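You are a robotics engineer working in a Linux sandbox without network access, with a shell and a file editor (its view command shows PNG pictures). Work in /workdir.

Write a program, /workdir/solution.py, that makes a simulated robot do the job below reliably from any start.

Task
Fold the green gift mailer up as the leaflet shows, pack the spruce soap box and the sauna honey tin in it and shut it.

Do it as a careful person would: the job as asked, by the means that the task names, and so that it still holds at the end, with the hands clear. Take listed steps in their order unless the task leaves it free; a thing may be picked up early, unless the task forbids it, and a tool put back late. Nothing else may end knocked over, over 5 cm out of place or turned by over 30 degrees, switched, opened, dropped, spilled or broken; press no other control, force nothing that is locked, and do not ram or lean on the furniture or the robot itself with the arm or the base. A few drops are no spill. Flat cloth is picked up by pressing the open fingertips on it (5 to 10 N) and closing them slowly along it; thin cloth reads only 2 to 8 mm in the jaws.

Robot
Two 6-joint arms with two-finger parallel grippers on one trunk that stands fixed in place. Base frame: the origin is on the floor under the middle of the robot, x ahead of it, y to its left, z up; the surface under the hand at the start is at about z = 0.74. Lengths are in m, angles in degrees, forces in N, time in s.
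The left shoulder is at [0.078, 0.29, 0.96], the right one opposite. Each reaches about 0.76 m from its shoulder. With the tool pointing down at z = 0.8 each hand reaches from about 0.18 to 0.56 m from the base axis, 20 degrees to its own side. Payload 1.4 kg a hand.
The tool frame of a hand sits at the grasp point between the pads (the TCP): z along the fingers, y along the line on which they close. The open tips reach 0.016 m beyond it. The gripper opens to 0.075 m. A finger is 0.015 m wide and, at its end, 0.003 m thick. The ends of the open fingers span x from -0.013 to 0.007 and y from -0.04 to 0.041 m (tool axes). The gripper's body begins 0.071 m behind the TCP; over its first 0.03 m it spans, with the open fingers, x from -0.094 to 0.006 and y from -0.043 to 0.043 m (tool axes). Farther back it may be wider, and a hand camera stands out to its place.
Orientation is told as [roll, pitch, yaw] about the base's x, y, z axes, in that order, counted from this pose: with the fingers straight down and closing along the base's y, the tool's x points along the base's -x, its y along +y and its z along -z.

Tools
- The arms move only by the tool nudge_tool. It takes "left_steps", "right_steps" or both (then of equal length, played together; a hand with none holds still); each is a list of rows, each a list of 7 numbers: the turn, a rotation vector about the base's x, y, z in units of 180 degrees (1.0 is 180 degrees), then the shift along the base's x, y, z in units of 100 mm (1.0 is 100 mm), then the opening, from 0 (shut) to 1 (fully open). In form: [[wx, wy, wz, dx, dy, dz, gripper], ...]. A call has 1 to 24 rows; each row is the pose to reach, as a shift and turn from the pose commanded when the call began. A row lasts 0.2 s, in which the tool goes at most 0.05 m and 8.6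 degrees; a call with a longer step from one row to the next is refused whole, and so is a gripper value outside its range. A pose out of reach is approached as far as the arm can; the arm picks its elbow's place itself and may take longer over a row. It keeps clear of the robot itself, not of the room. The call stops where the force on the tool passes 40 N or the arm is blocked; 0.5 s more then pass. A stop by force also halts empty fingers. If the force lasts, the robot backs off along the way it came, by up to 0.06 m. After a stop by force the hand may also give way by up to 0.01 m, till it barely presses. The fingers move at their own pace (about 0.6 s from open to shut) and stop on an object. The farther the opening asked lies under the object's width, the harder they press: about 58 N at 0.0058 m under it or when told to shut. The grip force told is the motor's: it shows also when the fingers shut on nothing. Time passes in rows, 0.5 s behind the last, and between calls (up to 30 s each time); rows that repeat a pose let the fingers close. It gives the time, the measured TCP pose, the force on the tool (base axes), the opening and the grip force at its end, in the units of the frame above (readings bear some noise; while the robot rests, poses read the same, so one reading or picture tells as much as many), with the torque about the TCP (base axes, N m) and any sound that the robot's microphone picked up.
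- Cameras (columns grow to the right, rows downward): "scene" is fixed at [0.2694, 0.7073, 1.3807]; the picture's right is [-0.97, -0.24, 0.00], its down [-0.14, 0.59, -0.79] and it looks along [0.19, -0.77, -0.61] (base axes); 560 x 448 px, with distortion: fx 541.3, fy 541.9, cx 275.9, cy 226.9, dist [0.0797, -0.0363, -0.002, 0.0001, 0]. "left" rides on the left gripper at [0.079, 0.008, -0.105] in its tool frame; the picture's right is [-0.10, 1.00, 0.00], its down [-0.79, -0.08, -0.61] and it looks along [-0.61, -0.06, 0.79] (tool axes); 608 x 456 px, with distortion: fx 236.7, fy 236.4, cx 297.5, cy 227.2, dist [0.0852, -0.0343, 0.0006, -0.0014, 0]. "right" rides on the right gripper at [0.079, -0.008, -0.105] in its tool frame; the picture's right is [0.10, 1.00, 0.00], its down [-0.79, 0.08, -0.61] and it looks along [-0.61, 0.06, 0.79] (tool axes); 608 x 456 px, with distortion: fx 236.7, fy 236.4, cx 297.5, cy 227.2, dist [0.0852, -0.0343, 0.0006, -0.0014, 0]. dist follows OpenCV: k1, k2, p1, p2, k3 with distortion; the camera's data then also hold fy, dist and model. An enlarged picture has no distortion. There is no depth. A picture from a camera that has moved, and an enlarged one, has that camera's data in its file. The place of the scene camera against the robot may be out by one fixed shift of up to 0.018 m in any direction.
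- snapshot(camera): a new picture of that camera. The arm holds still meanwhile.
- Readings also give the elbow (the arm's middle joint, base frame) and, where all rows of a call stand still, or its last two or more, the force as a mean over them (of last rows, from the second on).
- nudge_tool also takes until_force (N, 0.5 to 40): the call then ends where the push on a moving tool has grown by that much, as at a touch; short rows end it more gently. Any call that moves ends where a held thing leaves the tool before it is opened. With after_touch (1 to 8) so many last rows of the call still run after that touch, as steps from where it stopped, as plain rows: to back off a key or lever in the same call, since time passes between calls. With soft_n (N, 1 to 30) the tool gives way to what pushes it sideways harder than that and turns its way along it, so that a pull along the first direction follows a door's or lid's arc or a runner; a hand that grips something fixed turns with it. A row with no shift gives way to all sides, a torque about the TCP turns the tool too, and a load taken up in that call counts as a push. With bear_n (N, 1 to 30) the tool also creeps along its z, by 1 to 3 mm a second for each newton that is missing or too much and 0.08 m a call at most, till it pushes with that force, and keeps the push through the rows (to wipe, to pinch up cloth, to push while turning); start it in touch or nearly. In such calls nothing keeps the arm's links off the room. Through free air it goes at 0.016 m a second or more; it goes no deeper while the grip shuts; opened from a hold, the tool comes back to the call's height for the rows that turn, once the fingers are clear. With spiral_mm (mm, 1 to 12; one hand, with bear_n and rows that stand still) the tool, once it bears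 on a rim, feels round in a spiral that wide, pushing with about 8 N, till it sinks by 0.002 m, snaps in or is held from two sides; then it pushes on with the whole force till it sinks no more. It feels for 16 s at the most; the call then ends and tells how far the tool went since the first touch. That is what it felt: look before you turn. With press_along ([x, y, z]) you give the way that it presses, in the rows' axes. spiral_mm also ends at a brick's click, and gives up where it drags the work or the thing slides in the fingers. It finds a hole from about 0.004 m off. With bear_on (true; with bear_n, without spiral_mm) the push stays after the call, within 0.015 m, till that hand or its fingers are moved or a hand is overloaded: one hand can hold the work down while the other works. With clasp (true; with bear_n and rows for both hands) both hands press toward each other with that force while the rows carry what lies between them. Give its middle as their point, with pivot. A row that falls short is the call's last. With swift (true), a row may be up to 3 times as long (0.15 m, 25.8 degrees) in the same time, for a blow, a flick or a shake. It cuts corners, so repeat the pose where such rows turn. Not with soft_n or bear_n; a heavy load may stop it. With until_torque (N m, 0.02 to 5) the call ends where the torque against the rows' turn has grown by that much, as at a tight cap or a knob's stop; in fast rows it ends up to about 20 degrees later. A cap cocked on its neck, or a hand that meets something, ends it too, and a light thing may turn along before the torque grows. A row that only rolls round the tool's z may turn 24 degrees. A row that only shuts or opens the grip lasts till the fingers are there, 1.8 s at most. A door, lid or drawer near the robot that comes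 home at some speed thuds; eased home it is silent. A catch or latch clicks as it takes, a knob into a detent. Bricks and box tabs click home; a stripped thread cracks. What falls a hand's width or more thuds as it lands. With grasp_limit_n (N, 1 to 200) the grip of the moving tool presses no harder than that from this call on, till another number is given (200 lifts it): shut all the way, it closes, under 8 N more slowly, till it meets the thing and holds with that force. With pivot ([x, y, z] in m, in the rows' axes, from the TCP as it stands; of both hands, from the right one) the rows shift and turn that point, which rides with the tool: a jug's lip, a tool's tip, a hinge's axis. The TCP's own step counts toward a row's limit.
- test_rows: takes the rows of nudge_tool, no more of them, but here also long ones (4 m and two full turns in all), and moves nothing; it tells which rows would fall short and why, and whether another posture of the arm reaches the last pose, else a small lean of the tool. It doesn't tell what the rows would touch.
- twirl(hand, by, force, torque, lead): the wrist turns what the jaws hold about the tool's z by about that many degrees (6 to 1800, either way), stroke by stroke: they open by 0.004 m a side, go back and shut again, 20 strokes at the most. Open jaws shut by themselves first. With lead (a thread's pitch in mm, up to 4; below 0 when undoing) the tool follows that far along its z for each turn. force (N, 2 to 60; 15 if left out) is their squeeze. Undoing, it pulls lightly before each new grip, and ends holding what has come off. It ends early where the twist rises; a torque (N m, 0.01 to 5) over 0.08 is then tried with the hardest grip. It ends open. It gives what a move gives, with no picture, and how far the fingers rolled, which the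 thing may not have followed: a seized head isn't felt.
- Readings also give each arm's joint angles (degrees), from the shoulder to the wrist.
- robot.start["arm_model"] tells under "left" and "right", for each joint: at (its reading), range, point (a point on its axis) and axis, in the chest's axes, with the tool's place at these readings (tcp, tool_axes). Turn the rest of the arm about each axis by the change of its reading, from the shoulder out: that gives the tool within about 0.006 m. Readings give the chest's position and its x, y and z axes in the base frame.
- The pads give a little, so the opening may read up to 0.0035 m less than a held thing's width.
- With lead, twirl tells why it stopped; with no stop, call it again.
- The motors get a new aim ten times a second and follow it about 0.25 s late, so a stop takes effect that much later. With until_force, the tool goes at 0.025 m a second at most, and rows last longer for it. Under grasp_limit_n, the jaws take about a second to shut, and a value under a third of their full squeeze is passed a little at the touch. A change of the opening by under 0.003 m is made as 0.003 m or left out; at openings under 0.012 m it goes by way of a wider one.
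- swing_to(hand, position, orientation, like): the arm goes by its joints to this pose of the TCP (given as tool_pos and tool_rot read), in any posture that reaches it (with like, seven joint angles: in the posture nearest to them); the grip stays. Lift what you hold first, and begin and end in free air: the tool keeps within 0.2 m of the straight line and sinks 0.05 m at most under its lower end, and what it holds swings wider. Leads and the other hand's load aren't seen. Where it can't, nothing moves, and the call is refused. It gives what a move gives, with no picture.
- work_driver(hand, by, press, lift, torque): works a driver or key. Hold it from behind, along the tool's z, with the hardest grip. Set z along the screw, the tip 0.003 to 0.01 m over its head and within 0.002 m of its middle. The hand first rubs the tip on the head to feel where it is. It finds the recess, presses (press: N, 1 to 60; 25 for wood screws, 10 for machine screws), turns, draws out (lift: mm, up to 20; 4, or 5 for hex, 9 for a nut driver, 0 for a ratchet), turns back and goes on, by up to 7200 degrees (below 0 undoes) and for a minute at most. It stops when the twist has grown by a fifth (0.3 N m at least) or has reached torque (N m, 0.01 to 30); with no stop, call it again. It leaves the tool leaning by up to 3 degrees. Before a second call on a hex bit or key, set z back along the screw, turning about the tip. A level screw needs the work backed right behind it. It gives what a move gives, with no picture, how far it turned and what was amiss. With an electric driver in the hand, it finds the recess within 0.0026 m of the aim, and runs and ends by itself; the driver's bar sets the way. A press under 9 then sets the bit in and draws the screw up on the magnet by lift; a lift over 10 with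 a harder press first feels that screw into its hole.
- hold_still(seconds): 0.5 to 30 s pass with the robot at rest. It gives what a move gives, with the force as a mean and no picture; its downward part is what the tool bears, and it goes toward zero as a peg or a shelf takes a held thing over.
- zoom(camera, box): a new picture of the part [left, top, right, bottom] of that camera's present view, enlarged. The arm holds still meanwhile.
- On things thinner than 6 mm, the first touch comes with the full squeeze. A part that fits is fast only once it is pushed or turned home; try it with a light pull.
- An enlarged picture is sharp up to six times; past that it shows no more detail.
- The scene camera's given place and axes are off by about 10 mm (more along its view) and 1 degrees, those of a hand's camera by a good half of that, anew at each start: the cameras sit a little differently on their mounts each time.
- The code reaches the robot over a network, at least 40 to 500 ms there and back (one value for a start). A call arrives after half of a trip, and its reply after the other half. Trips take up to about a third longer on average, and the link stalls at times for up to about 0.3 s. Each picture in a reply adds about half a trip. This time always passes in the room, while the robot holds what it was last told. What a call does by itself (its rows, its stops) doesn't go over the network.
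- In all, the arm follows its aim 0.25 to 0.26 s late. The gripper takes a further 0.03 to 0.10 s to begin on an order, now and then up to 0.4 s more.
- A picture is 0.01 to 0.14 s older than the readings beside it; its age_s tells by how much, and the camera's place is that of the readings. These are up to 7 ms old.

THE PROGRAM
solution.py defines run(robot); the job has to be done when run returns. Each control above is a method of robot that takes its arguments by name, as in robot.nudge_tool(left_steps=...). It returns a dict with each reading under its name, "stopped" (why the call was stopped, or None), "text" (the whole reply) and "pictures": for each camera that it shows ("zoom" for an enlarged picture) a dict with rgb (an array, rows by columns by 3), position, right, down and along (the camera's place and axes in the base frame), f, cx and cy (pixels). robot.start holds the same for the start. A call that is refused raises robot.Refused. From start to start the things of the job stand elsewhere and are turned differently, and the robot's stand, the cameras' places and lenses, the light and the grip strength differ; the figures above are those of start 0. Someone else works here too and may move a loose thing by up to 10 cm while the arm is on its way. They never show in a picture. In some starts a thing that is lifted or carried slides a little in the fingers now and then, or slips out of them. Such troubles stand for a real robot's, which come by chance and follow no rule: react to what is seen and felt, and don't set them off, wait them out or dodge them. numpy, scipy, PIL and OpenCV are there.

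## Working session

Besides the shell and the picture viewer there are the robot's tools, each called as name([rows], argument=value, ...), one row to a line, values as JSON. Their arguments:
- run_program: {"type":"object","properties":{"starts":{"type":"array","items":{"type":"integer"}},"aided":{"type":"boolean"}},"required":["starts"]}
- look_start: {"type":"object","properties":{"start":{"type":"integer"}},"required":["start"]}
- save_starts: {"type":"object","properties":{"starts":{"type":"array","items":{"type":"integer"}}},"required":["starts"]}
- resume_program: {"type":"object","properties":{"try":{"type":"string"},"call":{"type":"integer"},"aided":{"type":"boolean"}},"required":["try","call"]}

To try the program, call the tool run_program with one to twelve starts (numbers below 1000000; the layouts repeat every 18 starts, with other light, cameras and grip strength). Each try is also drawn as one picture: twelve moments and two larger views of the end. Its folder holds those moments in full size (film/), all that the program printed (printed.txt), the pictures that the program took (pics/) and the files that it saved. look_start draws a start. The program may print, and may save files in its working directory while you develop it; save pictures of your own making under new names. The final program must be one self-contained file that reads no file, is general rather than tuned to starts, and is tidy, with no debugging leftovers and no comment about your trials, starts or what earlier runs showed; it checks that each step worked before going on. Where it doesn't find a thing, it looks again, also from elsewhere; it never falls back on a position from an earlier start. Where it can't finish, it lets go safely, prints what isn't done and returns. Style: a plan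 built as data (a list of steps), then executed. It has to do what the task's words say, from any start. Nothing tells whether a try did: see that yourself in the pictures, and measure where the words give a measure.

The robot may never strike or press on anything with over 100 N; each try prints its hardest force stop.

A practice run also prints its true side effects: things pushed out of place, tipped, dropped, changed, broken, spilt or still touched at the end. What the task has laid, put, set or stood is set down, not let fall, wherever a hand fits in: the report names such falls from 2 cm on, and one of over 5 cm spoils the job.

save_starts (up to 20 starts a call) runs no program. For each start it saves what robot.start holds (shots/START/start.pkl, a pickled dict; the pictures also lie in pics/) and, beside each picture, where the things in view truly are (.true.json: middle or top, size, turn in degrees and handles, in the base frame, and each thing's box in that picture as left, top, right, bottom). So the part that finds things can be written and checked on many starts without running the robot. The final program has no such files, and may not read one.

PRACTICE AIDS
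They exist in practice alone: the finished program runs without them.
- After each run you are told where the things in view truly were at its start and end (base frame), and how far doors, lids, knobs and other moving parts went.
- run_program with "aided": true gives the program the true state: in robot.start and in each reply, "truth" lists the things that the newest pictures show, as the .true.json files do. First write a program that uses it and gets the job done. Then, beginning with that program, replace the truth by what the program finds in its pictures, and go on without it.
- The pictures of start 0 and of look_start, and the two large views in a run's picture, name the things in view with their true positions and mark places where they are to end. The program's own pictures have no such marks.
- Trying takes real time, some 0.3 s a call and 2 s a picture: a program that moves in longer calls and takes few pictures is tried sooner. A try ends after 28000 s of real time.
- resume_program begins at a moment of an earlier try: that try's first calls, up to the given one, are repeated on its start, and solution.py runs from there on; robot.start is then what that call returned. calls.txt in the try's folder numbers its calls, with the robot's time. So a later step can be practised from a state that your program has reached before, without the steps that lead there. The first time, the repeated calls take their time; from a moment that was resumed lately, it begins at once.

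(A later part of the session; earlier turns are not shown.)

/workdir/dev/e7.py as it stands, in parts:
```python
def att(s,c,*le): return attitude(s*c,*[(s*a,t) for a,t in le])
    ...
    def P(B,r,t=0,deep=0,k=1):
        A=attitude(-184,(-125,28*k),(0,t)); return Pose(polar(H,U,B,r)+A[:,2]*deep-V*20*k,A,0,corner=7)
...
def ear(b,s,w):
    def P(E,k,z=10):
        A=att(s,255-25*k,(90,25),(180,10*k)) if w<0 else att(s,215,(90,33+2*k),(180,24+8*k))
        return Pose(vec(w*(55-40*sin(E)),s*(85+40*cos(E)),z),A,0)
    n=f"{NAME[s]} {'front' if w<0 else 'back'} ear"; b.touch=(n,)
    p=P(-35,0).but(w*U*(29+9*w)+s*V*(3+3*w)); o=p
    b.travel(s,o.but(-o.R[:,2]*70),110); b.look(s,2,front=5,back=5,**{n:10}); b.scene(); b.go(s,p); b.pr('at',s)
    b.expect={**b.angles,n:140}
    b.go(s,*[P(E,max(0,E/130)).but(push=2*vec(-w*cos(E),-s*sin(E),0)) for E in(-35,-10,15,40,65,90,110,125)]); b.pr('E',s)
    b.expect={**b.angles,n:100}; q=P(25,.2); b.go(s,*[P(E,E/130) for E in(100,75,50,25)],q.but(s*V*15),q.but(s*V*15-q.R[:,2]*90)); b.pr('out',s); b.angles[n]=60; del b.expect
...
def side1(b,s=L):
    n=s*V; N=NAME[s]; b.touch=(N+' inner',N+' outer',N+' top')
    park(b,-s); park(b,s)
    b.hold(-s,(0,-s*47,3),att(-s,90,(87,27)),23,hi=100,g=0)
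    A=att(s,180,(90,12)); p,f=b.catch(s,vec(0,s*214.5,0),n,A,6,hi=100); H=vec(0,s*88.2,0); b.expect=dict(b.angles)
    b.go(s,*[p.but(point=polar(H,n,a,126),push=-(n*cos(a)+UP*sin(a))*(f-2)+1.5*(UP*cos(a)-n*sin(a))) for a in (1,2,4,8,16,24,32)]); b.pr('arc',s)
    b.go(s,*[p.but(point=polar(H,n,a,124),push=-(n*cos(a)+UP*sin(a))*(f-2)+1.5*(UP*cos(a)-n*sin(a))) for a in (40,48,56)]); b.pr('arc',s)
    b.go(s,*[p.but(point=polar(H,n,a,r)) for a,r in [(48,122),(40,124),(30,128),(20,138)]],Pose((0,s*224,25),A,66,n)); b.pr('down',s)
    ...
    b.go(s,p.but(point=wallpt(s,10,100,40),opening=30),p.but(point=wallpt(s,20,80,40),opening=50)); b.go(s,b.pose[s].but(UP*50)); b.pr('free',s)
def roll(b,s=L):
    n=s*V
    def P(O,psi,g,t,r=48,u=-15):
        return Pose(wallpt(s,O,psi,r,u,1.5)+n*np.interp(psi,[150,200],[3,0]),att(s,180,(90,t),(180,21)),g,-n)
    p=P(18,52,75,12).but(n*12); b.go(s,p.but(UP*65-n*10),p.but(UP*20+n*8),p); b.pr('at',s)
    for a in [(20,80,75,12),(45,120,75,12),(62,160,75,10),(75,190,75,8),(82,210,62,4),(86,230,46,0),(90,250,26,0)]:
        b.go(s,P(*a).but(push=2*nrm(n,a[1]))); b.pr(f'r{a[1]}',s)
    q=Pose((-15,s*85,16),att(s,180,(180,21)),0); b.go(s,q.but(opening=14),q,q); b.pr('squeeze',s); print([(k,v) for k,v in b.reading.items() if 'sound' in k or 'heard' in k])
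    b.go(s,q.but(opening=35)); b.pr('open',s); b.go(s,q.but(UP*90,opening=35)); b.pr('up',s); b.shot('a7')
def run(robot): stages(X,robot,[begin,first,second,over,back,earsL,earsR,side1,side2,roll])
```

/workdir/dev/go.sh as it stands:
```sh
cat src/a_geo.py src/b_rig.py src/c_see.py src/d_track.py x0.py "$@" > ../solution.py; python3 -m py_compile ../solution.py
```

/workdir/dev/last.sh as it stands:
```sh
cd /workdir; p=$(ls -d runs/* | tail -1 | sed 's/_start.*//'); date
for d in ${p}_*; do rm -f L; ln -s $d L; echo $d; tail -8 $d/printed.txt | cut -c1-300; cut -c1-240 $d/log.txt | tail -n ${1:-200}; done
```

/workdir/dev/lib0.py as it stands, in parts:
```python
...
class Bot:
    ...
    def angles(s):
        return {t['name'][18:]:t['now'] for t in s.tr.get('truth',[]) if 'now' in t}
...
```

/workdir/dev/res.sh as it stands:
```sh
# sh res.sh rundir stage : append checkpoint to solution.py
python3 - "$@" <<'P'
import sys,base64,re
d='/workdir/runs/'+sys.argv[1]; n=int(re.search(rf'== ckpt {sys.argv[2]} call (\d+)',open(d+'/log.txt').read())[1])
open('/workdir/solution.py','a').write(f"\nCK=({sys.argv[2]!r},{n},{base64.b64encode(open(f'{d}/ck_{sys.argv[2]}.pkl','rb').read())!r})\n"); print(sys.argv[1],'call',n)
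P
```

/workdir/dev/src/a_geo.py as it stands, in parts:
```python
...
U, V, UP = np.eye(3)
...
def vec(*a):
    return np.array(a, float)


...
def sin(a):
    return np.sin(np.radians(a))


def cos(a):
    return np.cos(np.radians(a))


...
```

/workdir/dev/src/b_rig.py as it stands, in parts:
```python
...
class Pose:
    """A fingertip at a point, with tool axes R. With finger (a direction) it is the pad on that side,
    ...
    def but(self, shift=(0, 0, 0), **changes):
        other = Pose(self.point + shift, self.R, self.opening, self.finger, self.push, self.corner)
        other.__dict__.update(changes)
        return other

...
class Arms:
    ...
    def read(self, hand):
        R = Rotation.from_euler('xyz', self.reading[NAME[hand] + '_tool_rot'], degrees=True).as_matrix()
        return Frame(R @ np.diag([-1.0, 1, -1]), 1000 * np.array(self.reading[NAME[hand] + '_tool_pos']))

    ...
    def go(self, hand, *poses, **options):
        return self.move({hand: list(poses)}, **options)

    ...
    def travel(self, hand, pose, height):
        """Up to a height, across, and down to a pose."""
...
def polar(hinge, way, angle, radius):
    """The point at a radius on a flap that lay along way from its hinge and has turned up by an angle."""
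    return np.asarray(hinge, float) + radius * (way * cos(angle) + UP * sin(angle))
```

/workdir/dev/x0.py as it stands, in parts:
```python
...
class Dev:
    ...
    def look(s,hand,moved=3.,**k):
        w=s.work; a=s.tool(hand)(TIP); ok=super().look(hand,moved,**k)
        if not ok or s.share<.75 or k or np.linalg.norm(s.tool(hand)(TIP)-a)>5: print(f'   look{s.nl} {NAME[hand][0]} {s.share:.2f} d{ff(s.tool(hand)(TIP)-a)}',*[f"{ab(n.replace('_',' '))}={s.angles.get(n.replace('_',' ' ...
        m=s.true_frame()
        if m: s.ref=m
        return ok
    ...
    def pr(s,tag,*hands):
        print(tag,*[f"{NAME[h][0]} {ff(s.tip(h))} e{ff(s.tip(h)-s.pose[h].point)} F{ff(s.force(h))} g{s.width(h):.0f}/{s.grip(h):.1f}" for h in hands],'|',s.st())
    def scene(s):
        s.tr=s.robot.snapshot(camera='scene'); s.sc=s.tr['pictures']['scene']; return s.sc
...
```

run_program(starts=[13], aided=true)

```text
start 13: the program ran to its end; ended at 162 s after 114 calls; force stops 0; side effects: gift box is still touched; picture: runs/034_start13/film.png
truly, at the start (base frame, m): green gift mailer middle [0.351, -0.133, 0.741], turned -106.0 degrees; spruce soap box middle [0.27, 0.183, 0.753], turned -91.0 degrees; green gift mailer inside top [0.355, -0.134, 0.743], turned -106.0 degrees; sauna honey tin middle [0.363, 0.175, 0.753], turned -101.0 degrees; green gift mailer front wall middle [0.27, -0.11, 0.741], turned to 0.0 degrees (shut 90.0, open 0.0); green gift mailer left front ear middle [0.3, -0.006, 0.741], turned to -0.0 degrees (shut 90.0, open 0.0); green gift mailer left outer wall middle [0.383, -0.018, 0.741], turned to -0.0 degrees (shut 90.0, open 0.0); green gift mailer back wall middle [0.432, -0.156, 0.741], turned to -0.0 degrees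 (shut 90.0, open 0.0); green gift mailer right front ear middle [0.241, -0.215, 0.741], turned to -0.0 degrees (shut 90.0, open 0.0); green gift mailer right outer wall middle [0.318, -0.247, 0.741], turned to -0.0 degrees (shut 90.0, open 0.0); green gift mailer left wall top middle [0.392, 0.014, 0.741], turned to 0.0 degrees (shut 90.0, open 0.0); green gift mailer left back ear middle [0.46, -0.051, 0.741], turned to 0.0 degrees (shut 90.0, open 0.0); small order tray middle [0.315, 0.179, 0.745], turned -95.0 degrees; green gift mailer right wall top middle [0.309, -0.28, 0.741], turned to 0.0 degrees (shut 90.0, open 0.0); green gift mailer right back ear middle [0.401, -0.26, 0.741], turned to 0.0 degrees (shut 90.0, open 0.0); green gift mailer left inner wall middle [0.401, 0.046, 0.741], turned to 0.0 degrees (shut 90.0, open 0.0)
truly, at the end (base frame, m): green gift mailer middle [0.367, -0.128, 0.741], turned -108.0 degrees; spruce soap box middle [0.27, 0.183, 0.753], turned -91.0 degrees; green gift mailer inside top [0.371, -0.129, 0.743], turned -108.0 degrees; sauna honey tin middle [0.363, 0.175, 0.753], turned -101.0 degrees; green gift mailer right front ear middle [0.303, -0.204, 0.774], turned to 72.3 degrees (shut 90.0, open 0.0); green gift mailer right outer wall middle [0.33, -0.241, 0.742], turned to 0.0 degrees (shut 90.0, open 0.0); green gift mailer right back ear middle [0.389, -0.242, 0.775], turned to 46.1 degrees (shut 90.0, open 0.0); green gift mailer front wall middle [0.31, -0.11, 0.771], turned to 79.0 degrees (shut 90.0, open 0.0); green gift mailer left front ear middle [0.36, -0.029, 0.774], turned to 72.9 degrees (shut 90.0, open 0.0); green gift mailer back wall middle [0.435, -0.15, 0.767], turned to 55.4 degrees (shut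 90.0, open 0.0); green gift mailer right wall top middle [0.32, -0.273, 0.742], turned to -0.0 degrees (shut 90.0, open 0.0); green gift mailer left back ear middle [0.462, -0.045, 0.769], turned to 14.3 degrees (shut 90.0, open 0.0); green gift mailer left outer wall middle [0.403, -0.015, 0.742], turned to 0.0 degrees (shut 90.0, open 0.0); green gift mailer right inner wall middle [0.31, -0.305, 0.742], turned to -0.0 degrees (shut 90.0, open 0.0); green gift mailer left wall top middle [0.414, 0.018, 0.742], turned to 6.8 degrees (shut 90.0, open 0.0); green gift mailer left lid wing middle [0.51, -0.07, 0.835], turned to 0.0 degrees (shut 90.0, open 0.0)
truly, parts that move: green gift mailer front wall turns from 90 (shut) to 0 (open) degrees: 0 at the start, 0 to 161 on the way, 79 at the end; green gift mailer left front ear turns from 90 (shut) to 0 (open) degrees: -0 at the start, -76.6 to 144.4 on the way, 72.9 at the end; green gift mailer left outer wall turns from 90 (shut) to 0 (open) degrees: -0 at the start, -0.1 to 3.9 on the way, 0 at the end; green gift mailer back wall turns from 90 (shut) to 0 (open) degrees: -0 at the start, -0 to 149 on the way, 55.4 at the end; green gift mailer right front ear turns from 90 (shut) to 0 (open) degrees: -0 at the start, -76.6 to 144 on the way, 72.3 at the end; green gift mailer right outer wall turns from 90 (shut) to 0 (open) degrees: -0 at the start, -0 to 4.6 on the way, 0 at the end; green gift mailer left wall top turns from 90 (shut) to 0 (open) degrees: 0 at the start, -0.2 to 6.8 on the way, 6.8 at the end; green gift mailer left back ear turns from 90 (shut) to 0 (open) degrees: 0 at the start, -25.2 to 18.1 on the way, 14.3 at the end
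```

```bash
cd /workdir/dev; sh last.sh | cut -c1-170
```

```text
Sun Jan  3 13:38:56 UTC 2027
runs/034_start13
   look1 r 0.89 d-354,126,-734 |  M-10,-3,0 y-3 t0
   look3 r 0.90 d5,-1,-2 | 
== ckpt begin call 5 t=3.0
   look5 r 0.92 d-6,4,2 | 
hold r 80,-28,4 e-2,-3,-3 F2,-0,25 g0/45.8 | 
   look6 l 0.96 d-4,6,1 | 
push0 8.0 -3.0 l -112,61,3 e2,5,6 F-11,2,6 g41/4.7 | 
arc l -48,66,132 e1,10,-1 F-7,4,0 g40/1.9 | B=48 F=7 lo=2 ro=3 M20,2,41 y-1 t48
down l -123,56,30 e-1,-0,0 F-1,1,1 g66/0.1 | B=13 lo=3 ro=3 M3,1,13 y-1 t13
== ckpt first call 16 t=20.4
a25 l -101,61,50 e-7,7,-0 F-2,-3,-1 g67/1.8 | B=17 lo=3 ro=3 M4,1,16 y-1 t17
a40 l -82,62,88 e-12,9,1 F-7,2,2 g67/1.7 | B=31 F=2 lo=3 ro=4 M10,2,29 y-1 t32
a55 l -52,66,118 e-14,13,2 F-9,6,4 g40/2.3 | B=44 F=5 lo=4 ro=5 M21,4,38 y-3 t44
a72 l 8,58,143 e2,5,5 F-7,4,2 g40/1.3 | B=67 F=8 lbe=-2 lo=3 ro=2 M39,3,51 y-3 t67
pinch l 2,57,140 e-5,4,2 F2,-2,7 g2/59.6 | B=61 F=17 lbe=-2 lo=3 ro=2 M34,2,49 y-2 t61
low l -46,56,44 e8,0,8 F-3,3,17 g2/60.1 | B=26 F=87 M12,6,0 y0 t0
   look7 r 0.83 d-8,-12,-2 F=89 B=29 L=-3 | B=26 F=87 M12,6,0 y0 t0
== ckpt second call 25 t=29.4
hold r 21,-105,3 e-3,0,-1 F-2,-2,20 g59/0.0 | B=26 F=87
over l -17,61,35 e-2,1,1 F-6,2,3 g30/1.0 | B=26 F=134 M4,1,0 y-2 t0
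c150 l -15,62,30 e-5,2,1 F-5,-0,11 g30/0.8 | B=26 F=139 lfe=-8 rfe=-8 M4,1,0 y-2 t0
c156 l -12,63,23 e-4,3,-2 F-2,-1,24 g30/1.1 | B=26 F=147 lfe=-27 rfe=-27 M4,1,0 y-2 t0
c160 l -7,63,13 e-1,3,-8 F-4,-2,23 g30/0.8 | B=26 F=161 lfe=-77 rfe=-77 M4,1,0 y-2 t0
off l -62,59,95 e1,-1,-1 F1,-0,-2 g50/0.1 | B=26 F=84 lfe=-36 rfe=-36 M4,1,0 y-2 t0
== ckpt over call 37 t=45.4
   look9 l 0.94 d-7,-2,2 F=86 B=28 | lfe=-36 rfe=-36 M4,1,1 y-2 t0
hold l -14,181,3 e-4,2,-4 F-1,1,19 g60/0.1 | lfe=-36 rfe=-36
   look10 r 0.94 d-3,4,-0 B=26 L=-1 | B=26 F=84 lfe=-36
hook r 234,-41,116 e3,1,-1 F7,1,0 g0/45.7 | B=33 F=84 lfe=-36
138 r 7,-29,42 e-10,1,7 F-3,0,14 g0/45.6 | B=138 F=84 lbe=-2 lfe=-36 rbe=-2
c150 r 4,-29,35 e-5,1,6 F5,-1,24 g0/46.6 | B=145 F=84 lbe=-14 lfe=-36 rbe=-14
c156 r 0,-30,28 e-7,-0,4 F4,-2,34 g0/46.1 | B=149 F=84 lbe=-24 lfe=-36 rbe=-24
ret r 147,-49,228 e1,1,-1 F-3,-1,-1 g0/45.9 | B=79 F=84 lbe=-11 lfe=-36
== ckpt back call 57 t=73.9
   look11 r 0.89 d4,-4,0 F=87 B=78 L=0 | B=79 F=84 rbe=-11 rfe=-36
hold r -2,-34,4 e-2,-4,-1 F0,-2,23 g50/0.0 | B=79 F=84 rbe=-11 rfe=-36
   look12 l 0.94 d1,3,-1 F=88 B=77 lfe=-35 | B=79 F=84 lfe=-36 rbe=-11 rfe=-36
at l -103,118,9 e-5,0,-1 F0,0,2 g0/40.0 | B=79 F=84 lfe=-36 rbe=-11 rfe=-36
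E l -26,59,11 e-3,-3,1 F4,-1,-2 g0/40.5 | B=79 F=81 lbe=-11 lfe=144 rbe=-11 rfe=-36
out l -41,174,90 e0,-1,-1 F0,0,-1 g0/40.8 | B=79 F=81 lfe=73 rbe=-11 rfe=-36
   look13 l 0.87 d0,-4,2 F=88 B=80 lbe=-10 | B=79 F=81 lbe=-11 rbe=-11 rfe=-36
at l 114,123,10 e-2,-0,-0 F-5,0,2 g0/40.7 | B=79 F=81 lbe=-11 rbe=-11 rfe=-36
E l 26,59,15 e4,-3,5 F-1,1,1 g0/41.4 | B=78 F=80 lbe=18 lfe=73 rbe=-11 rfe=-36
out l 8,186,76 e2,0,-1 F3,-1,-1 g0/41.1 | B=74 F=80 lbe=14 lfe=73 rbe=-11 rfe=-36
== ckpt earsL call 73 t=99.8
   look14 l 0.73 d3,1,-2 | B=74 F=80 lbe=14 lfe=73 rfe=-36
hold l -2,32,2 e-2,2,-3 F-2,2,17 g50/0.1 | B=74 F=80 lbe=14 lfe=73
   look15 r 0.69 d2,-1,-1 F=88 B=74 rfe=-33 | B=74 F=80 lbe=14 lfe=73 rfe=-36
at r -104,-116,11 e-6,2,1 F-0,-2,2 g0/45.7 | B=74 F=80 lbe=14 lfe=73 rfe=-36
E r -26,-59,12 e-4,3,2 F3,-1,-1 g0/46.1 | B=74 F=80 lbe=14 lfe=73 rbe=-11 rfe=144
out r -35,-175,90 e6,-1,-1 F-0,1,-1 g0/46.5 | B=74 F=80 lbe=14 lfe=73 rfe=72
   look16 r 0.95 d-1,1,2 F=88 B=77 rbe=-10 | B=74 F=80 lbe=14 lfe=73 rbe=-11
at r 112,-124,9 e-4,-0,-1 F-3,-0,1 g0/46.0 | B=74 F=80 lbe=14 lfe=73 rbe=-11
E r 18,-59,9 e-4,3,-1 F-2,-2,2 g0/45.9 | B=39 F=79 lbe=14 lfe=73 rbe=95 rfe=84
out r 10,-188,77 e4,-3,-1 F-1,0,-2 g0/45.5 | B=55 F=79 lbe=14 lfe=73 rbe=46 rfe=72
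== ckpt earsR call 95 t=133.5
   look17 r 0.42 d0,0,0 | B=55 F=79 lfe=73 rbe=46 rfe=72
hold r -3,-49,5 e-3,-2,-1 F-2,-2,26 g0/46.0 | B=55 F=79 lfe=73 rbe=46 rfe=72
push0 8.0 -3.0 l -0,208,1 e-0,-7,4 F-5,12,4 g41/5.1 | B=55 F=79 lbe=14 lfe=73 rbe=46 rfe=72
arc l -3,176,68 e-3,-19,1 F0,0,-2 g40/0.1 | B=55 F=79 lbe=14 lfe=73 lt=7 rbe=46 rfe=72
arc l -3,140,101 e-3,-18,-2 F-3,1,0 g40/0.1 | B=55 F=79 lbe=14 lfe=73 lt=7 rbe=46 rfe=72
down l 1,223,26 e1,-1,1 F0,-1,0 g66/0.1 | B=55 F=79 lbe=14 lfe=73 lt=7 rbe=46 rfe=72
== ckpt side1 call 109 t=157.0
a25 l -6,182,33 e-6,-14,1 F4,-0,-2 g66/0.1 | B=55 F=79 lbe=14 lfe=73 lt=7 rbe=46 rfe=72
a40 l -1,163,61 e-0,-15,2 F-0,0,-2 g66/0.0 | B=55 F=79 lbe=14 lfe=73 lt=7 rbe=46 rfe=72
a55 l -4,142,83 e-4,-13,1 F-0,1,-2 g40/0.0 | B=55 F=79 lbe=14 lfe=73 lt=7 rbe=46 rfe=72
a72 l -2,110,100 e-2,-12,2 F-3,2,0 g40/0.2 | B=55 F=79 lbe=14 lfe=73 lt=7 rbe=46 rfe=72
TROUBLE not hooked
```

```bash
cd /workdir/dev; python3 - <<'E'
s=open('e7.py').read()
s=s.replace("return Pose(vec(w*(55-40*sin(E)),s*(85+40*cos(E)),z),A,0)","r,z=(40,10) if w<0 else (33+5*k,26)\n        return Pose(vec(w*(56-r*sin(E)),s*(85+r*cos(E)),z),A,0)")
s=s.replace("w*U*(29+9*w)+s*V*(3+3*w)","w*U*(27+7*w)+s*V*(3+3*w)")
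a=s.index("    A=att(s,180,(90,12)); p,f=b.catch"); c=s.index("def roll(")
s=s[:a]+"""    A=att(s,180,(90,12),(180,0)); H=vec(0,s*152,1.5); b.expect=dict(b.angles); psi=0
    b.travel(s,Pose((0,s*232,30),A,40,n),100)
    for i in range(4):
        if i: b.look(s,2,**{N+' top':15,N+' outer':2}); b.scene(); psi=b.angles[N+' top']+b.angles[N+' outer']
        else: b.look(s,2); b.scene()
        a1=35 if psi<6 else 70 if psi<14 else 105
        lever(b,s,H,n,62.5,A,psi,a1,6 if psi<6 else 4); b.angles[N+' top']=max(psi,a1*.4-4)
        if a1>100: break
def lever(b,h,H,way,rad,A,a0,a1,load):
    E=polar(H,way,a0,rad); off=A[:,2]*min(22,E[2]+1.5)/-A[2,2]; p=Pose(E+off,A,40,way); z=UP*(-1.5 if E[2]<15 else 0)
    b.go(h,p.but(way*10+UP*15),p.but(way*8)); b.go(h,p.but(z+way*6),p.but(z,push=-way*load),step=8); b.pr('catch',h)
    arc=[a for a in a0+vec(2,4,8,14,22,30,40,50,60,70,80,90) if a<a1-3]+[a1]
    for k in range(0,len(arc),4):
        b.go(h,*[p.but(point=polar(H,way,a,rad)+off,push=-way*max(2.5,load*cos(a))+UP*1.5*cos(a)) for a in arc[k:k+4]]); b.pr(f'a{arc[k:k+4][-1]:.0f}',h)
    b.go(h,*[p.but(point=polar(H,way,a,rad)+off) for a in np.linspace(a1,a1*.4,4)[1:]],p.but(point=polar(H,way,a1*.35,rad)+off+way*18)); b.pr('back',h)
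"""+s[c:]
s=s.replace("p=P(18,52,75,12).but(n*12); b.go(s,p.but(UP*65-n*10),p.but(UP*20+n*8),p)","p=P(0,40,75,12).but(n*14); b.go(s,p.but(UP*45+n*10),p.but(UP*20+n*8),p)").replace("[(20,80,75,12),(45,120,75,12),","[(5,60,75,12),(15,95,75,12),(40,130,75,12),")
s=s.replace("side1,side2,roll]","side1,roll]")
open('e7.py','w').write(s)
E
sh go.sh x1.py e7.py; python3 dry.py 365 -128 -18 0 | grep -v "front ear"; sh res.sh 034_start13 back
```

```text
034_start13 call 57Traceback (most recent call last):
  File "/workdir/dev/dry.py", line 33, in <module>
    R=Fake(*map(float,sys.argv[1:4])); S['run'](R); lim=float(sys.argv[4]) if len(sys.argv)>4 else 0
                                       ~~~~~~~~^^^
  File "<string>", line 809, in run
  File "<string>", line 685, in stages
  File "<string>", line 788, in side1
KeyError: 'left outer'
```

```bash
cd /workdir/dev; sed -i "s/b.angles\[N+' outer'\]/b.angles.get(N+' outer',0)/" e7.py; sh go.sh x1.py e7.py; python3 dry.py 365 -128 -18 0 | grep -v "front ear"; sh res.sh 034_start13 back
```

```text
side1:791>lever:798 cL:left wing=-1
side1:791>lever:799 cL:left wing=-1
time 166
034_start13 call 57
```

resume_program(try="034_start13", call=57, aided=true)

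```text
start 13: the program ran to its end; ended at 192 s after 88 calls; force stops 0; side effects: gift box is still touched; picture: runs/035_start13/film.png
truly, at the start (base frame, m): green gift mailer middle [0.351, -0.133, 0.741], turned -106.0 degrees; spruce soap box middle [0.27, 0.183, 0.753], turned -91.0 degrees; green gift mailer inside top [0.355, -0.134, 0.743], turned -106.0 degrees; sauna honey tin middle [0.363, 0.175, 0.753], turned -101.0 degrees; green gift mailer front wall middle [0.27, -0.11, 0.741], turned to 0.0 degrees (shut 90.0, open 0.0); green gift mailer left front ear middle [0.3, -0.006, 0.741], turned to -0.0 degrees (shut 90.0, open 0.0); green gift mailer left outer wall middle [0.383, -0.018, 0.741], turned to -0.0 degrees (shut 90.0, open 0.0); green gift mailer back wall middle [0.432, -0.156, 0.741], turned to -0.0 degrees (shut 90.0, open 0.0); green gift mailer right front ear middle [0.241, -0.215, 0.741], turned to -0.0 degrees (shut 90.0, open 0.0); green gift mailer right outer wall middle [0.318, -0.247, 0.741], turned to -0.0 degrees (shut 90.0, open 0.0); green gift mailer left wall top middle [0.392, 0.014, 0.741], turned to 0.0 degrees (shut 90.0, open 0.0); green gift mailer left back ear middle [0.46, -0.051, 0.741], turned to 0.0 degrees (shut 90.0, open 0.0); small order tray middle [0.315, 0.179, 0.745], turned -95.0 degrees; green gift mailer right wall top middle [0.309, -0.28, 0.741], turned to 0.0 degrees (shut 90.0, open 0.0); green gift mailer right back ear middle [0.401, -0.26, 0.741], turned to 0.0 degrees (shut 90.0, open 0.0); green gift mailer left inner wall middle [0.401, 0.046, 0.741], turned to 0.0 degrees (shut 90.0, open 0.0)
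truly, at the end (base frame, m): green gift mailer middle [0.367, -0.128, 0.741], turned -108.0 degrees; spruce soap box middle [0.27, 0.183, 0.753], turned -91.0 degrees; sauna honey tin middle [0.363, 0.175, 0.753], turned -101.0 degrees; green gift mailer right front ear middle [0.304, -0.204, 0.774], turned to 74.3 degrees (shut 90.0, open 0.0); green gift mailer right back ear middle [0.38, -0.233, 0.776], turned to 63.1 degrees (shut 90.0, open 0.0); green gift mailer right outer wall middle [0.33, -0.241, 0.742], turned to 0.0 degrees (shut 90.0, open 0.0); green gift mailer front wall middle [0.311, -0.11, 0.771], turned to 79.9 degrees (shut 90.0, open 0.0); green gift mailer left front ear middle [0.36, -0.03, 0.774], turned to 74.9 degrees (shut 90.0, open 0.0); green gift mailer back wall middle [0.429, -0.148, 0.77], turned to 68.7 degrees (shut 90.0, open 0.0); green gift mailer right wall top middle [0.32, -0.274, 0.742], turned to -0.0 degrees (shut 90.0, open 0.0); green gift mailer left back ear middle [0.439, -0.051, 0.776], turned to 62.4 degrees (shut 90.0, open 0.0); green gift mailer left lid wing middle [0.49, -0.063, 0.847], turned to 0.0 degrees (shut 90.0, open 0.0); green gift mailer left outer wall middle [0.404, -0.015, 0.742], turned to 1.1 degrees (shut 90.0, open 0.0); green gift mailer left inner wall middle [0.421, 0.037, 0.768], turned to 44.7 degrees (shut 90.0, open 0.0); green gift mailer right inner wall middle [0.31, -0.305, 0.742], turned to -0.0 degrees (shut 90.0, open 0.0); green gift mailer left wall top middle [0.414, 0.017, 0.743], turned to 8.5 degrees (shut 90.0, open 0.0)
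truly, parts that move: green gift mailer front wall turns from 90 (shut) to 0 (open) degrees: 0 at the start, 0 to 161 on the way, 79.9 at the end; green gift mailer left front ear turns from 90 (shut) to 0 (open) degrees: -0 at the start, -76.6 to 147.1 on the way, 74.9 at the end; green gift mailer left outer wall turns from 90 (shut) to 0 (open) degrees: -0 at the start, -0.1 to 17.3 on the way, 1.1 at the end; green gift mailer back wall turns from 90 (shut) to 0 (open) degrees: -0 at the start, -0 to 149 on the way, 68.7 at the end; green gift mailer right front ear turns from 90 (shut) to 0 (open) degrees: -0 at the start, -76.6 to 147.9 on the way, 74.3 at the end; green gift mailer right outer wall turns from 90 (shut) to 0 (open) degrees: -0 at the start, -0 to 4.6 on the way, 0 at the end; green gift mailer left wall top turns from 90 (shut) to 0 (open) degrees: 0 at the start, -0.2 to 27.3 on the way, 8.5 at the end; green gift mailer left back ear turns from 90 (shut) to 0 (open) degrees: 0 at the start, -25.2 to 125.4 on the way, 62.4 at the end
```

```bash
cd /workdir/dev; sh last.sh | cut -c1-170
```

```text
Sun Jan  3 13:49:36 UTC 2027
runs/035_start13
   look11 r 0.91 d4,-4,0 F=87 B=78 L=1 | B=79 F=84 rbe=-11 rfe=-36
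hold r -2,-34,4 e-2,-4,-1 F1,-1,24 g50/0.0 | B=79 F=84 rbe=-11 rfe=-36
   look12 l 0.94 d3,3,-1 F=88 B=77 lfe=-35 | B=79 F=84 lfe=-36 rbe=-11 rfe=-36
at l -104,119,10 e-5,1,-0 F0,0,1 g0/40.7 | B=79 F=84 lfe=-36 rbe=-11 rfe=-36
E l -26,59,11 e-3,-3,1 F4,-0,-2 g0/41.3 | B=78 F=81 lbe=-11 lfe=147 rbe=-11 rfe=-36
out l -41,174,91 e1,-0,-1 F0,-1,-1 g0/40.5 | B=78 F=80 lfe=75 rbe=-11 rfe=-36
   look13 l 0.86 d-1,-3,1 F=88 B=79 lbe=-11 | B=78 F=80 lbe=-11 rbe=-11 rfe=-36
at l 106,119,25 e-3,1,-1 F-4,1,1 g0/40.9 | B=78 F=80 lbe=-11 rbe=-11 rfe=-36
E l 25,61,29 e0,-2,3 F-4,2,2 g0/40.2 | B=70 F=80 lbe=125 lfe=75 rbe=-11 rfe=-36
out l 11,181,93 e2,1,-1 F3,-2,-2 g0/40.3 | B=69 F=80 lbe=62 lfe=75 rbe=-11 rfe=-36
== ckpt earsL call 73 t=99.4
hold l -3,32,2 e-3,2,-3 F-2,1,20 g50/0.1 | B=69 F=80 lbe=62 lfe=75
   look15 r 0.71 d1,0,-1 F=88 B=70 rfe=-34 | B=69 F=80 lbe=62 lfe=75 rfe=-36
at r -112,-117,11 e-13,1,1 F1,0,2 g0/45.9 | B=69 F=80 lbe=62 lfe=75 rfe=-36
E r -29,-58,12 e-5,4,2 F3,0,-2 g0/45.8 | B=69 F=80 lbe=62 lfe=75 rbe=-11 rfe=148
out r -38,-175,93 e4,-1,1 F-0,1,-2 g0/45.7 | B=69 F=80 lbe=62 lfe=75 rfe=74
   look16 r 0.78 d-1,0,1 F=88 B=69 rbe=-11 | B=69 F=80 lbe=62 lfe=75 rbe=-11 rfe=74
at r 104,-117,27 e-5,1,1 F-3,0,0 g0/46.0 | B=69 F=80 lbe=62 lfe=75 rbe=-11 rfe=74
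E r 27,-62,28 e2,1,2 F-1,-2,2 g0/46.1 | B=69 F=80 lbe=62 lfe=75 rbe=126 rfe=74
out r 15,-182,94 e6,-1,1 F1,1,-3 g0/46.2 | B=69 F=80 lbe=62 lfe=75 rbe=63 rfe=74
== ckpt earsR call 93 t=130.4
   look17 r 0.67 d-1,-2,-2 | B=69 F=80 lfe=75 rbe=63 rfe=74
hold r -5,-50,3 e-5,-3,-4 F-2,-2,23 g0/46.2 | B=69 F=80 lfe=75 rbe=63 rfe=74
   look18 l 0.92 d6,-0,1 | B=69 F=80 lbe=62 lfe=75 rbe=63 rfe=74
catch l -1,208,0 e-1,-5,3 F-3,9,4 g41/3.7 | B=69 F=80 lbe=62 lfe=75 rbe=63 rfe=74
a14 l -1,208,16 e-1,-4,2 F3,7,-1 g41/3.4 | B=69 F=80 lbe=62 lfe=75 li=4 lo=2 lt=4 rbe=63 rfe=74
a35 l -1,200,36 e-1,-3,2 F2,6,-0 g40/3.5 | B=69 F=80 lbe=62 lfe=75 li=18 lt=16 rbe=63 rfe=74
back l -0,231,11 e-0,1,-1 F4,-1,1 g40/0.1 | B=69 F=80 lbe=62 lfe=75 li=3 rbe=63 rfe=74
   look19 l 0.98 d-0,2,-1 lt=7 lo=-2 | B=69 F=80 lbe=62 lfe=75 li=3 rbe=63 rfe=74
catch l 0,209,-1 e0,-4,2 F-4,10,3 g41/3.7 | B=69 F=80 lbe=62 lfe=75 li=3 rbe=63 rfe=74
a19 l 1,207,16 e1,-3,2 F2,8,-1 g41/3.2 | B=69 F=80 lbe=62 lfe=75 li=10 lt=8 rbe=63 rfe=74
a35 l 0,199,32 e0,-2,3 F1,6,0 g40/2.7 | B=69 F=80 lbe=62 lfe=75 li=20 lt=16 rbe=63 rfe=74
back l -0,231,7 e-0,1,1 F2,-0,-0 g40/0.1 | B=69 F=80 lbe=62 lfe=75 li=6 lt=4 rbe=63 rfe=74
   look20 l 0.92 d-0,0,0 lt=13 lo=-2 | B=69 F=80 lbe=62 lfe=75 li=6 lt=4 rbe=63 rfe=74
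catch l -2,208,-1 e-2,-2,2 F-2,7,5 g40/2.7 | B=69 F=80 lbe=62 lfe=75 li=7 lt=4 rbe=63 rfe=74
a25 l -1,204,16 e-1,-2,3 F0,5,0 g40/2.2 | B=69 F=80 lbe=62 lfe=75 li=15 lt=11 rbe=63 rfe=74
a61 l -2,179,43 e-2,0,2 F-1,2,-0 g40/1.5 | B=69 F=80 lbe=62 lfe=75 li=38 lo=4 lt=19 rbe=63 rfe=74
a70 l -2,170,46 e-2,-0,1 F-2,4,1 g40/0.6 | B=69 F=80 lbe=62 lfe=75 li=49 lo=4 lt=19 rbe=63 rfe=74
back l 1,225,12 e1,1,0 F2,0,-0 g40/0.0 | B=69 F=80 lbe=62 lfe=75 li=21 lt=6 rbe=63 rfe=74
   look21 l 0.93 d-0,1,0 lt=30 lo=-3 | B=69 F=80 lbe=62 lfe=75 li=21 lt=6 rbe=63 rfe=74
catch l 1,190,11 e1,-13,3 F1,2,2 g40/1.0 | B=69 F=80 lbe=62 lfe=75 li=33 lt=11 rbe=63 rfe=74
a42 l -0,182,24 e-0,-12,3 F1,1,-2 g40/0.1 | B=69 F=80 lbe=62 lfe=75 li=33 lo=8 lt=12 rbe=63 rfe=74
a78 l -1,158,42 e-1,-3,2 F-3,4,1 g40/1.6 | B=69 F=80 lbe=62 lfe=75 li=46 lo=14 lt=18 rbe=63 rfe=74
a105 l -1,133,42 e-1,2,2 F-5,6,1 g40/1.8 | B=69 F=80 lbe=62 lfe=75 li=93 lo=17 lt=27 rbe=63 rfe=74
back l -1,217,15 e-1,2,-2 F5,-1,-1 g40/0.1 | B=69 F=80 lbe=62 lfe=75 li=34 lt=7 rbe=63 rfe=74
== ckpt side1 call 132 t=178.3
at l -19,211,32 e-4,0,-1 F0,0,2 g75/0.0 | B=69 F=80 li=34 lt=7 rbe=63 rfe=74
r60 l -14,177,55 e1,-6,4 F1,1,-1 g75/0.0 | B=69 F=80 lbe=62 lfe=75 li=59 lo=2 lt=12 rbe=63 rfe=74
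r95 l -14,146,73 e1,-5,2 F1,0,-2 g74/0.0 | B=69 F=80 lbe=62 lfe=75 li=72 lo=14 lt=17 rbe=63 rfe=74
r130 l -16,104,85 e-1,-5,-0 F-4,1,0 g75/0.0 | B=69 F=80 lbe=62 lfe=75 li=45 lt=8 rbe=63 rfe=74
r160 l -19,70,78 e-4,-2,-2 F-3,1,1 g75/0.0 | B=69 F=80 lbe=62 lfe=75 li=45 lt=8 rbe=63 rfe=74
r190 l -22,59,54 e-7,6,-5 F-4,2,1 g75/0.0 | B=69 F=80 lbe=62 lfe=75 li=45 lt=8 rbe=63 rfe=74
r210 l -18,57,39 e-3,8,-4 F-3,3,1 g62/0.1 | B=69 F=80 lbe=62 lfe=75 li=45 lt=8 rbe=63 rfe=74
r230 l -18,64,27 e-3,9,-2 F-2,2,1 g46/0.0 | B=69 F=80 lbe=62 lfe=75 li=45 lt=8 rbe=63 rfe=74
r250 l -15,74,17 e0,10,-2 F-1,0,3 g26/0.1 | B=69 F=80 lbe=62 lfe=75 li=45 lt=8 rbe=63 rfe=74
squeeze l -15,85,16 e-0,0,0 F3,-2,0 g2/59.6 | B=69 F=80 lbe=62 lfe=90 li=45 lt=8 rbe=63 rfe=74
[]
open l -15,84,16 e0,-1,0 F-1,1,-1 g35/0.2 | B=69 F=80 lbe=62 lfe=75 li=45 lt=8 rbe=63 rfe=74
up l -12,82,105 e3,-3,-1 F0,-0,-2 g35/0.1 | B=69 F=80 lbe=62 lfe=75 li=45 rbe=63 rfe=74
== ckpt roll call 145 t=192.1
```

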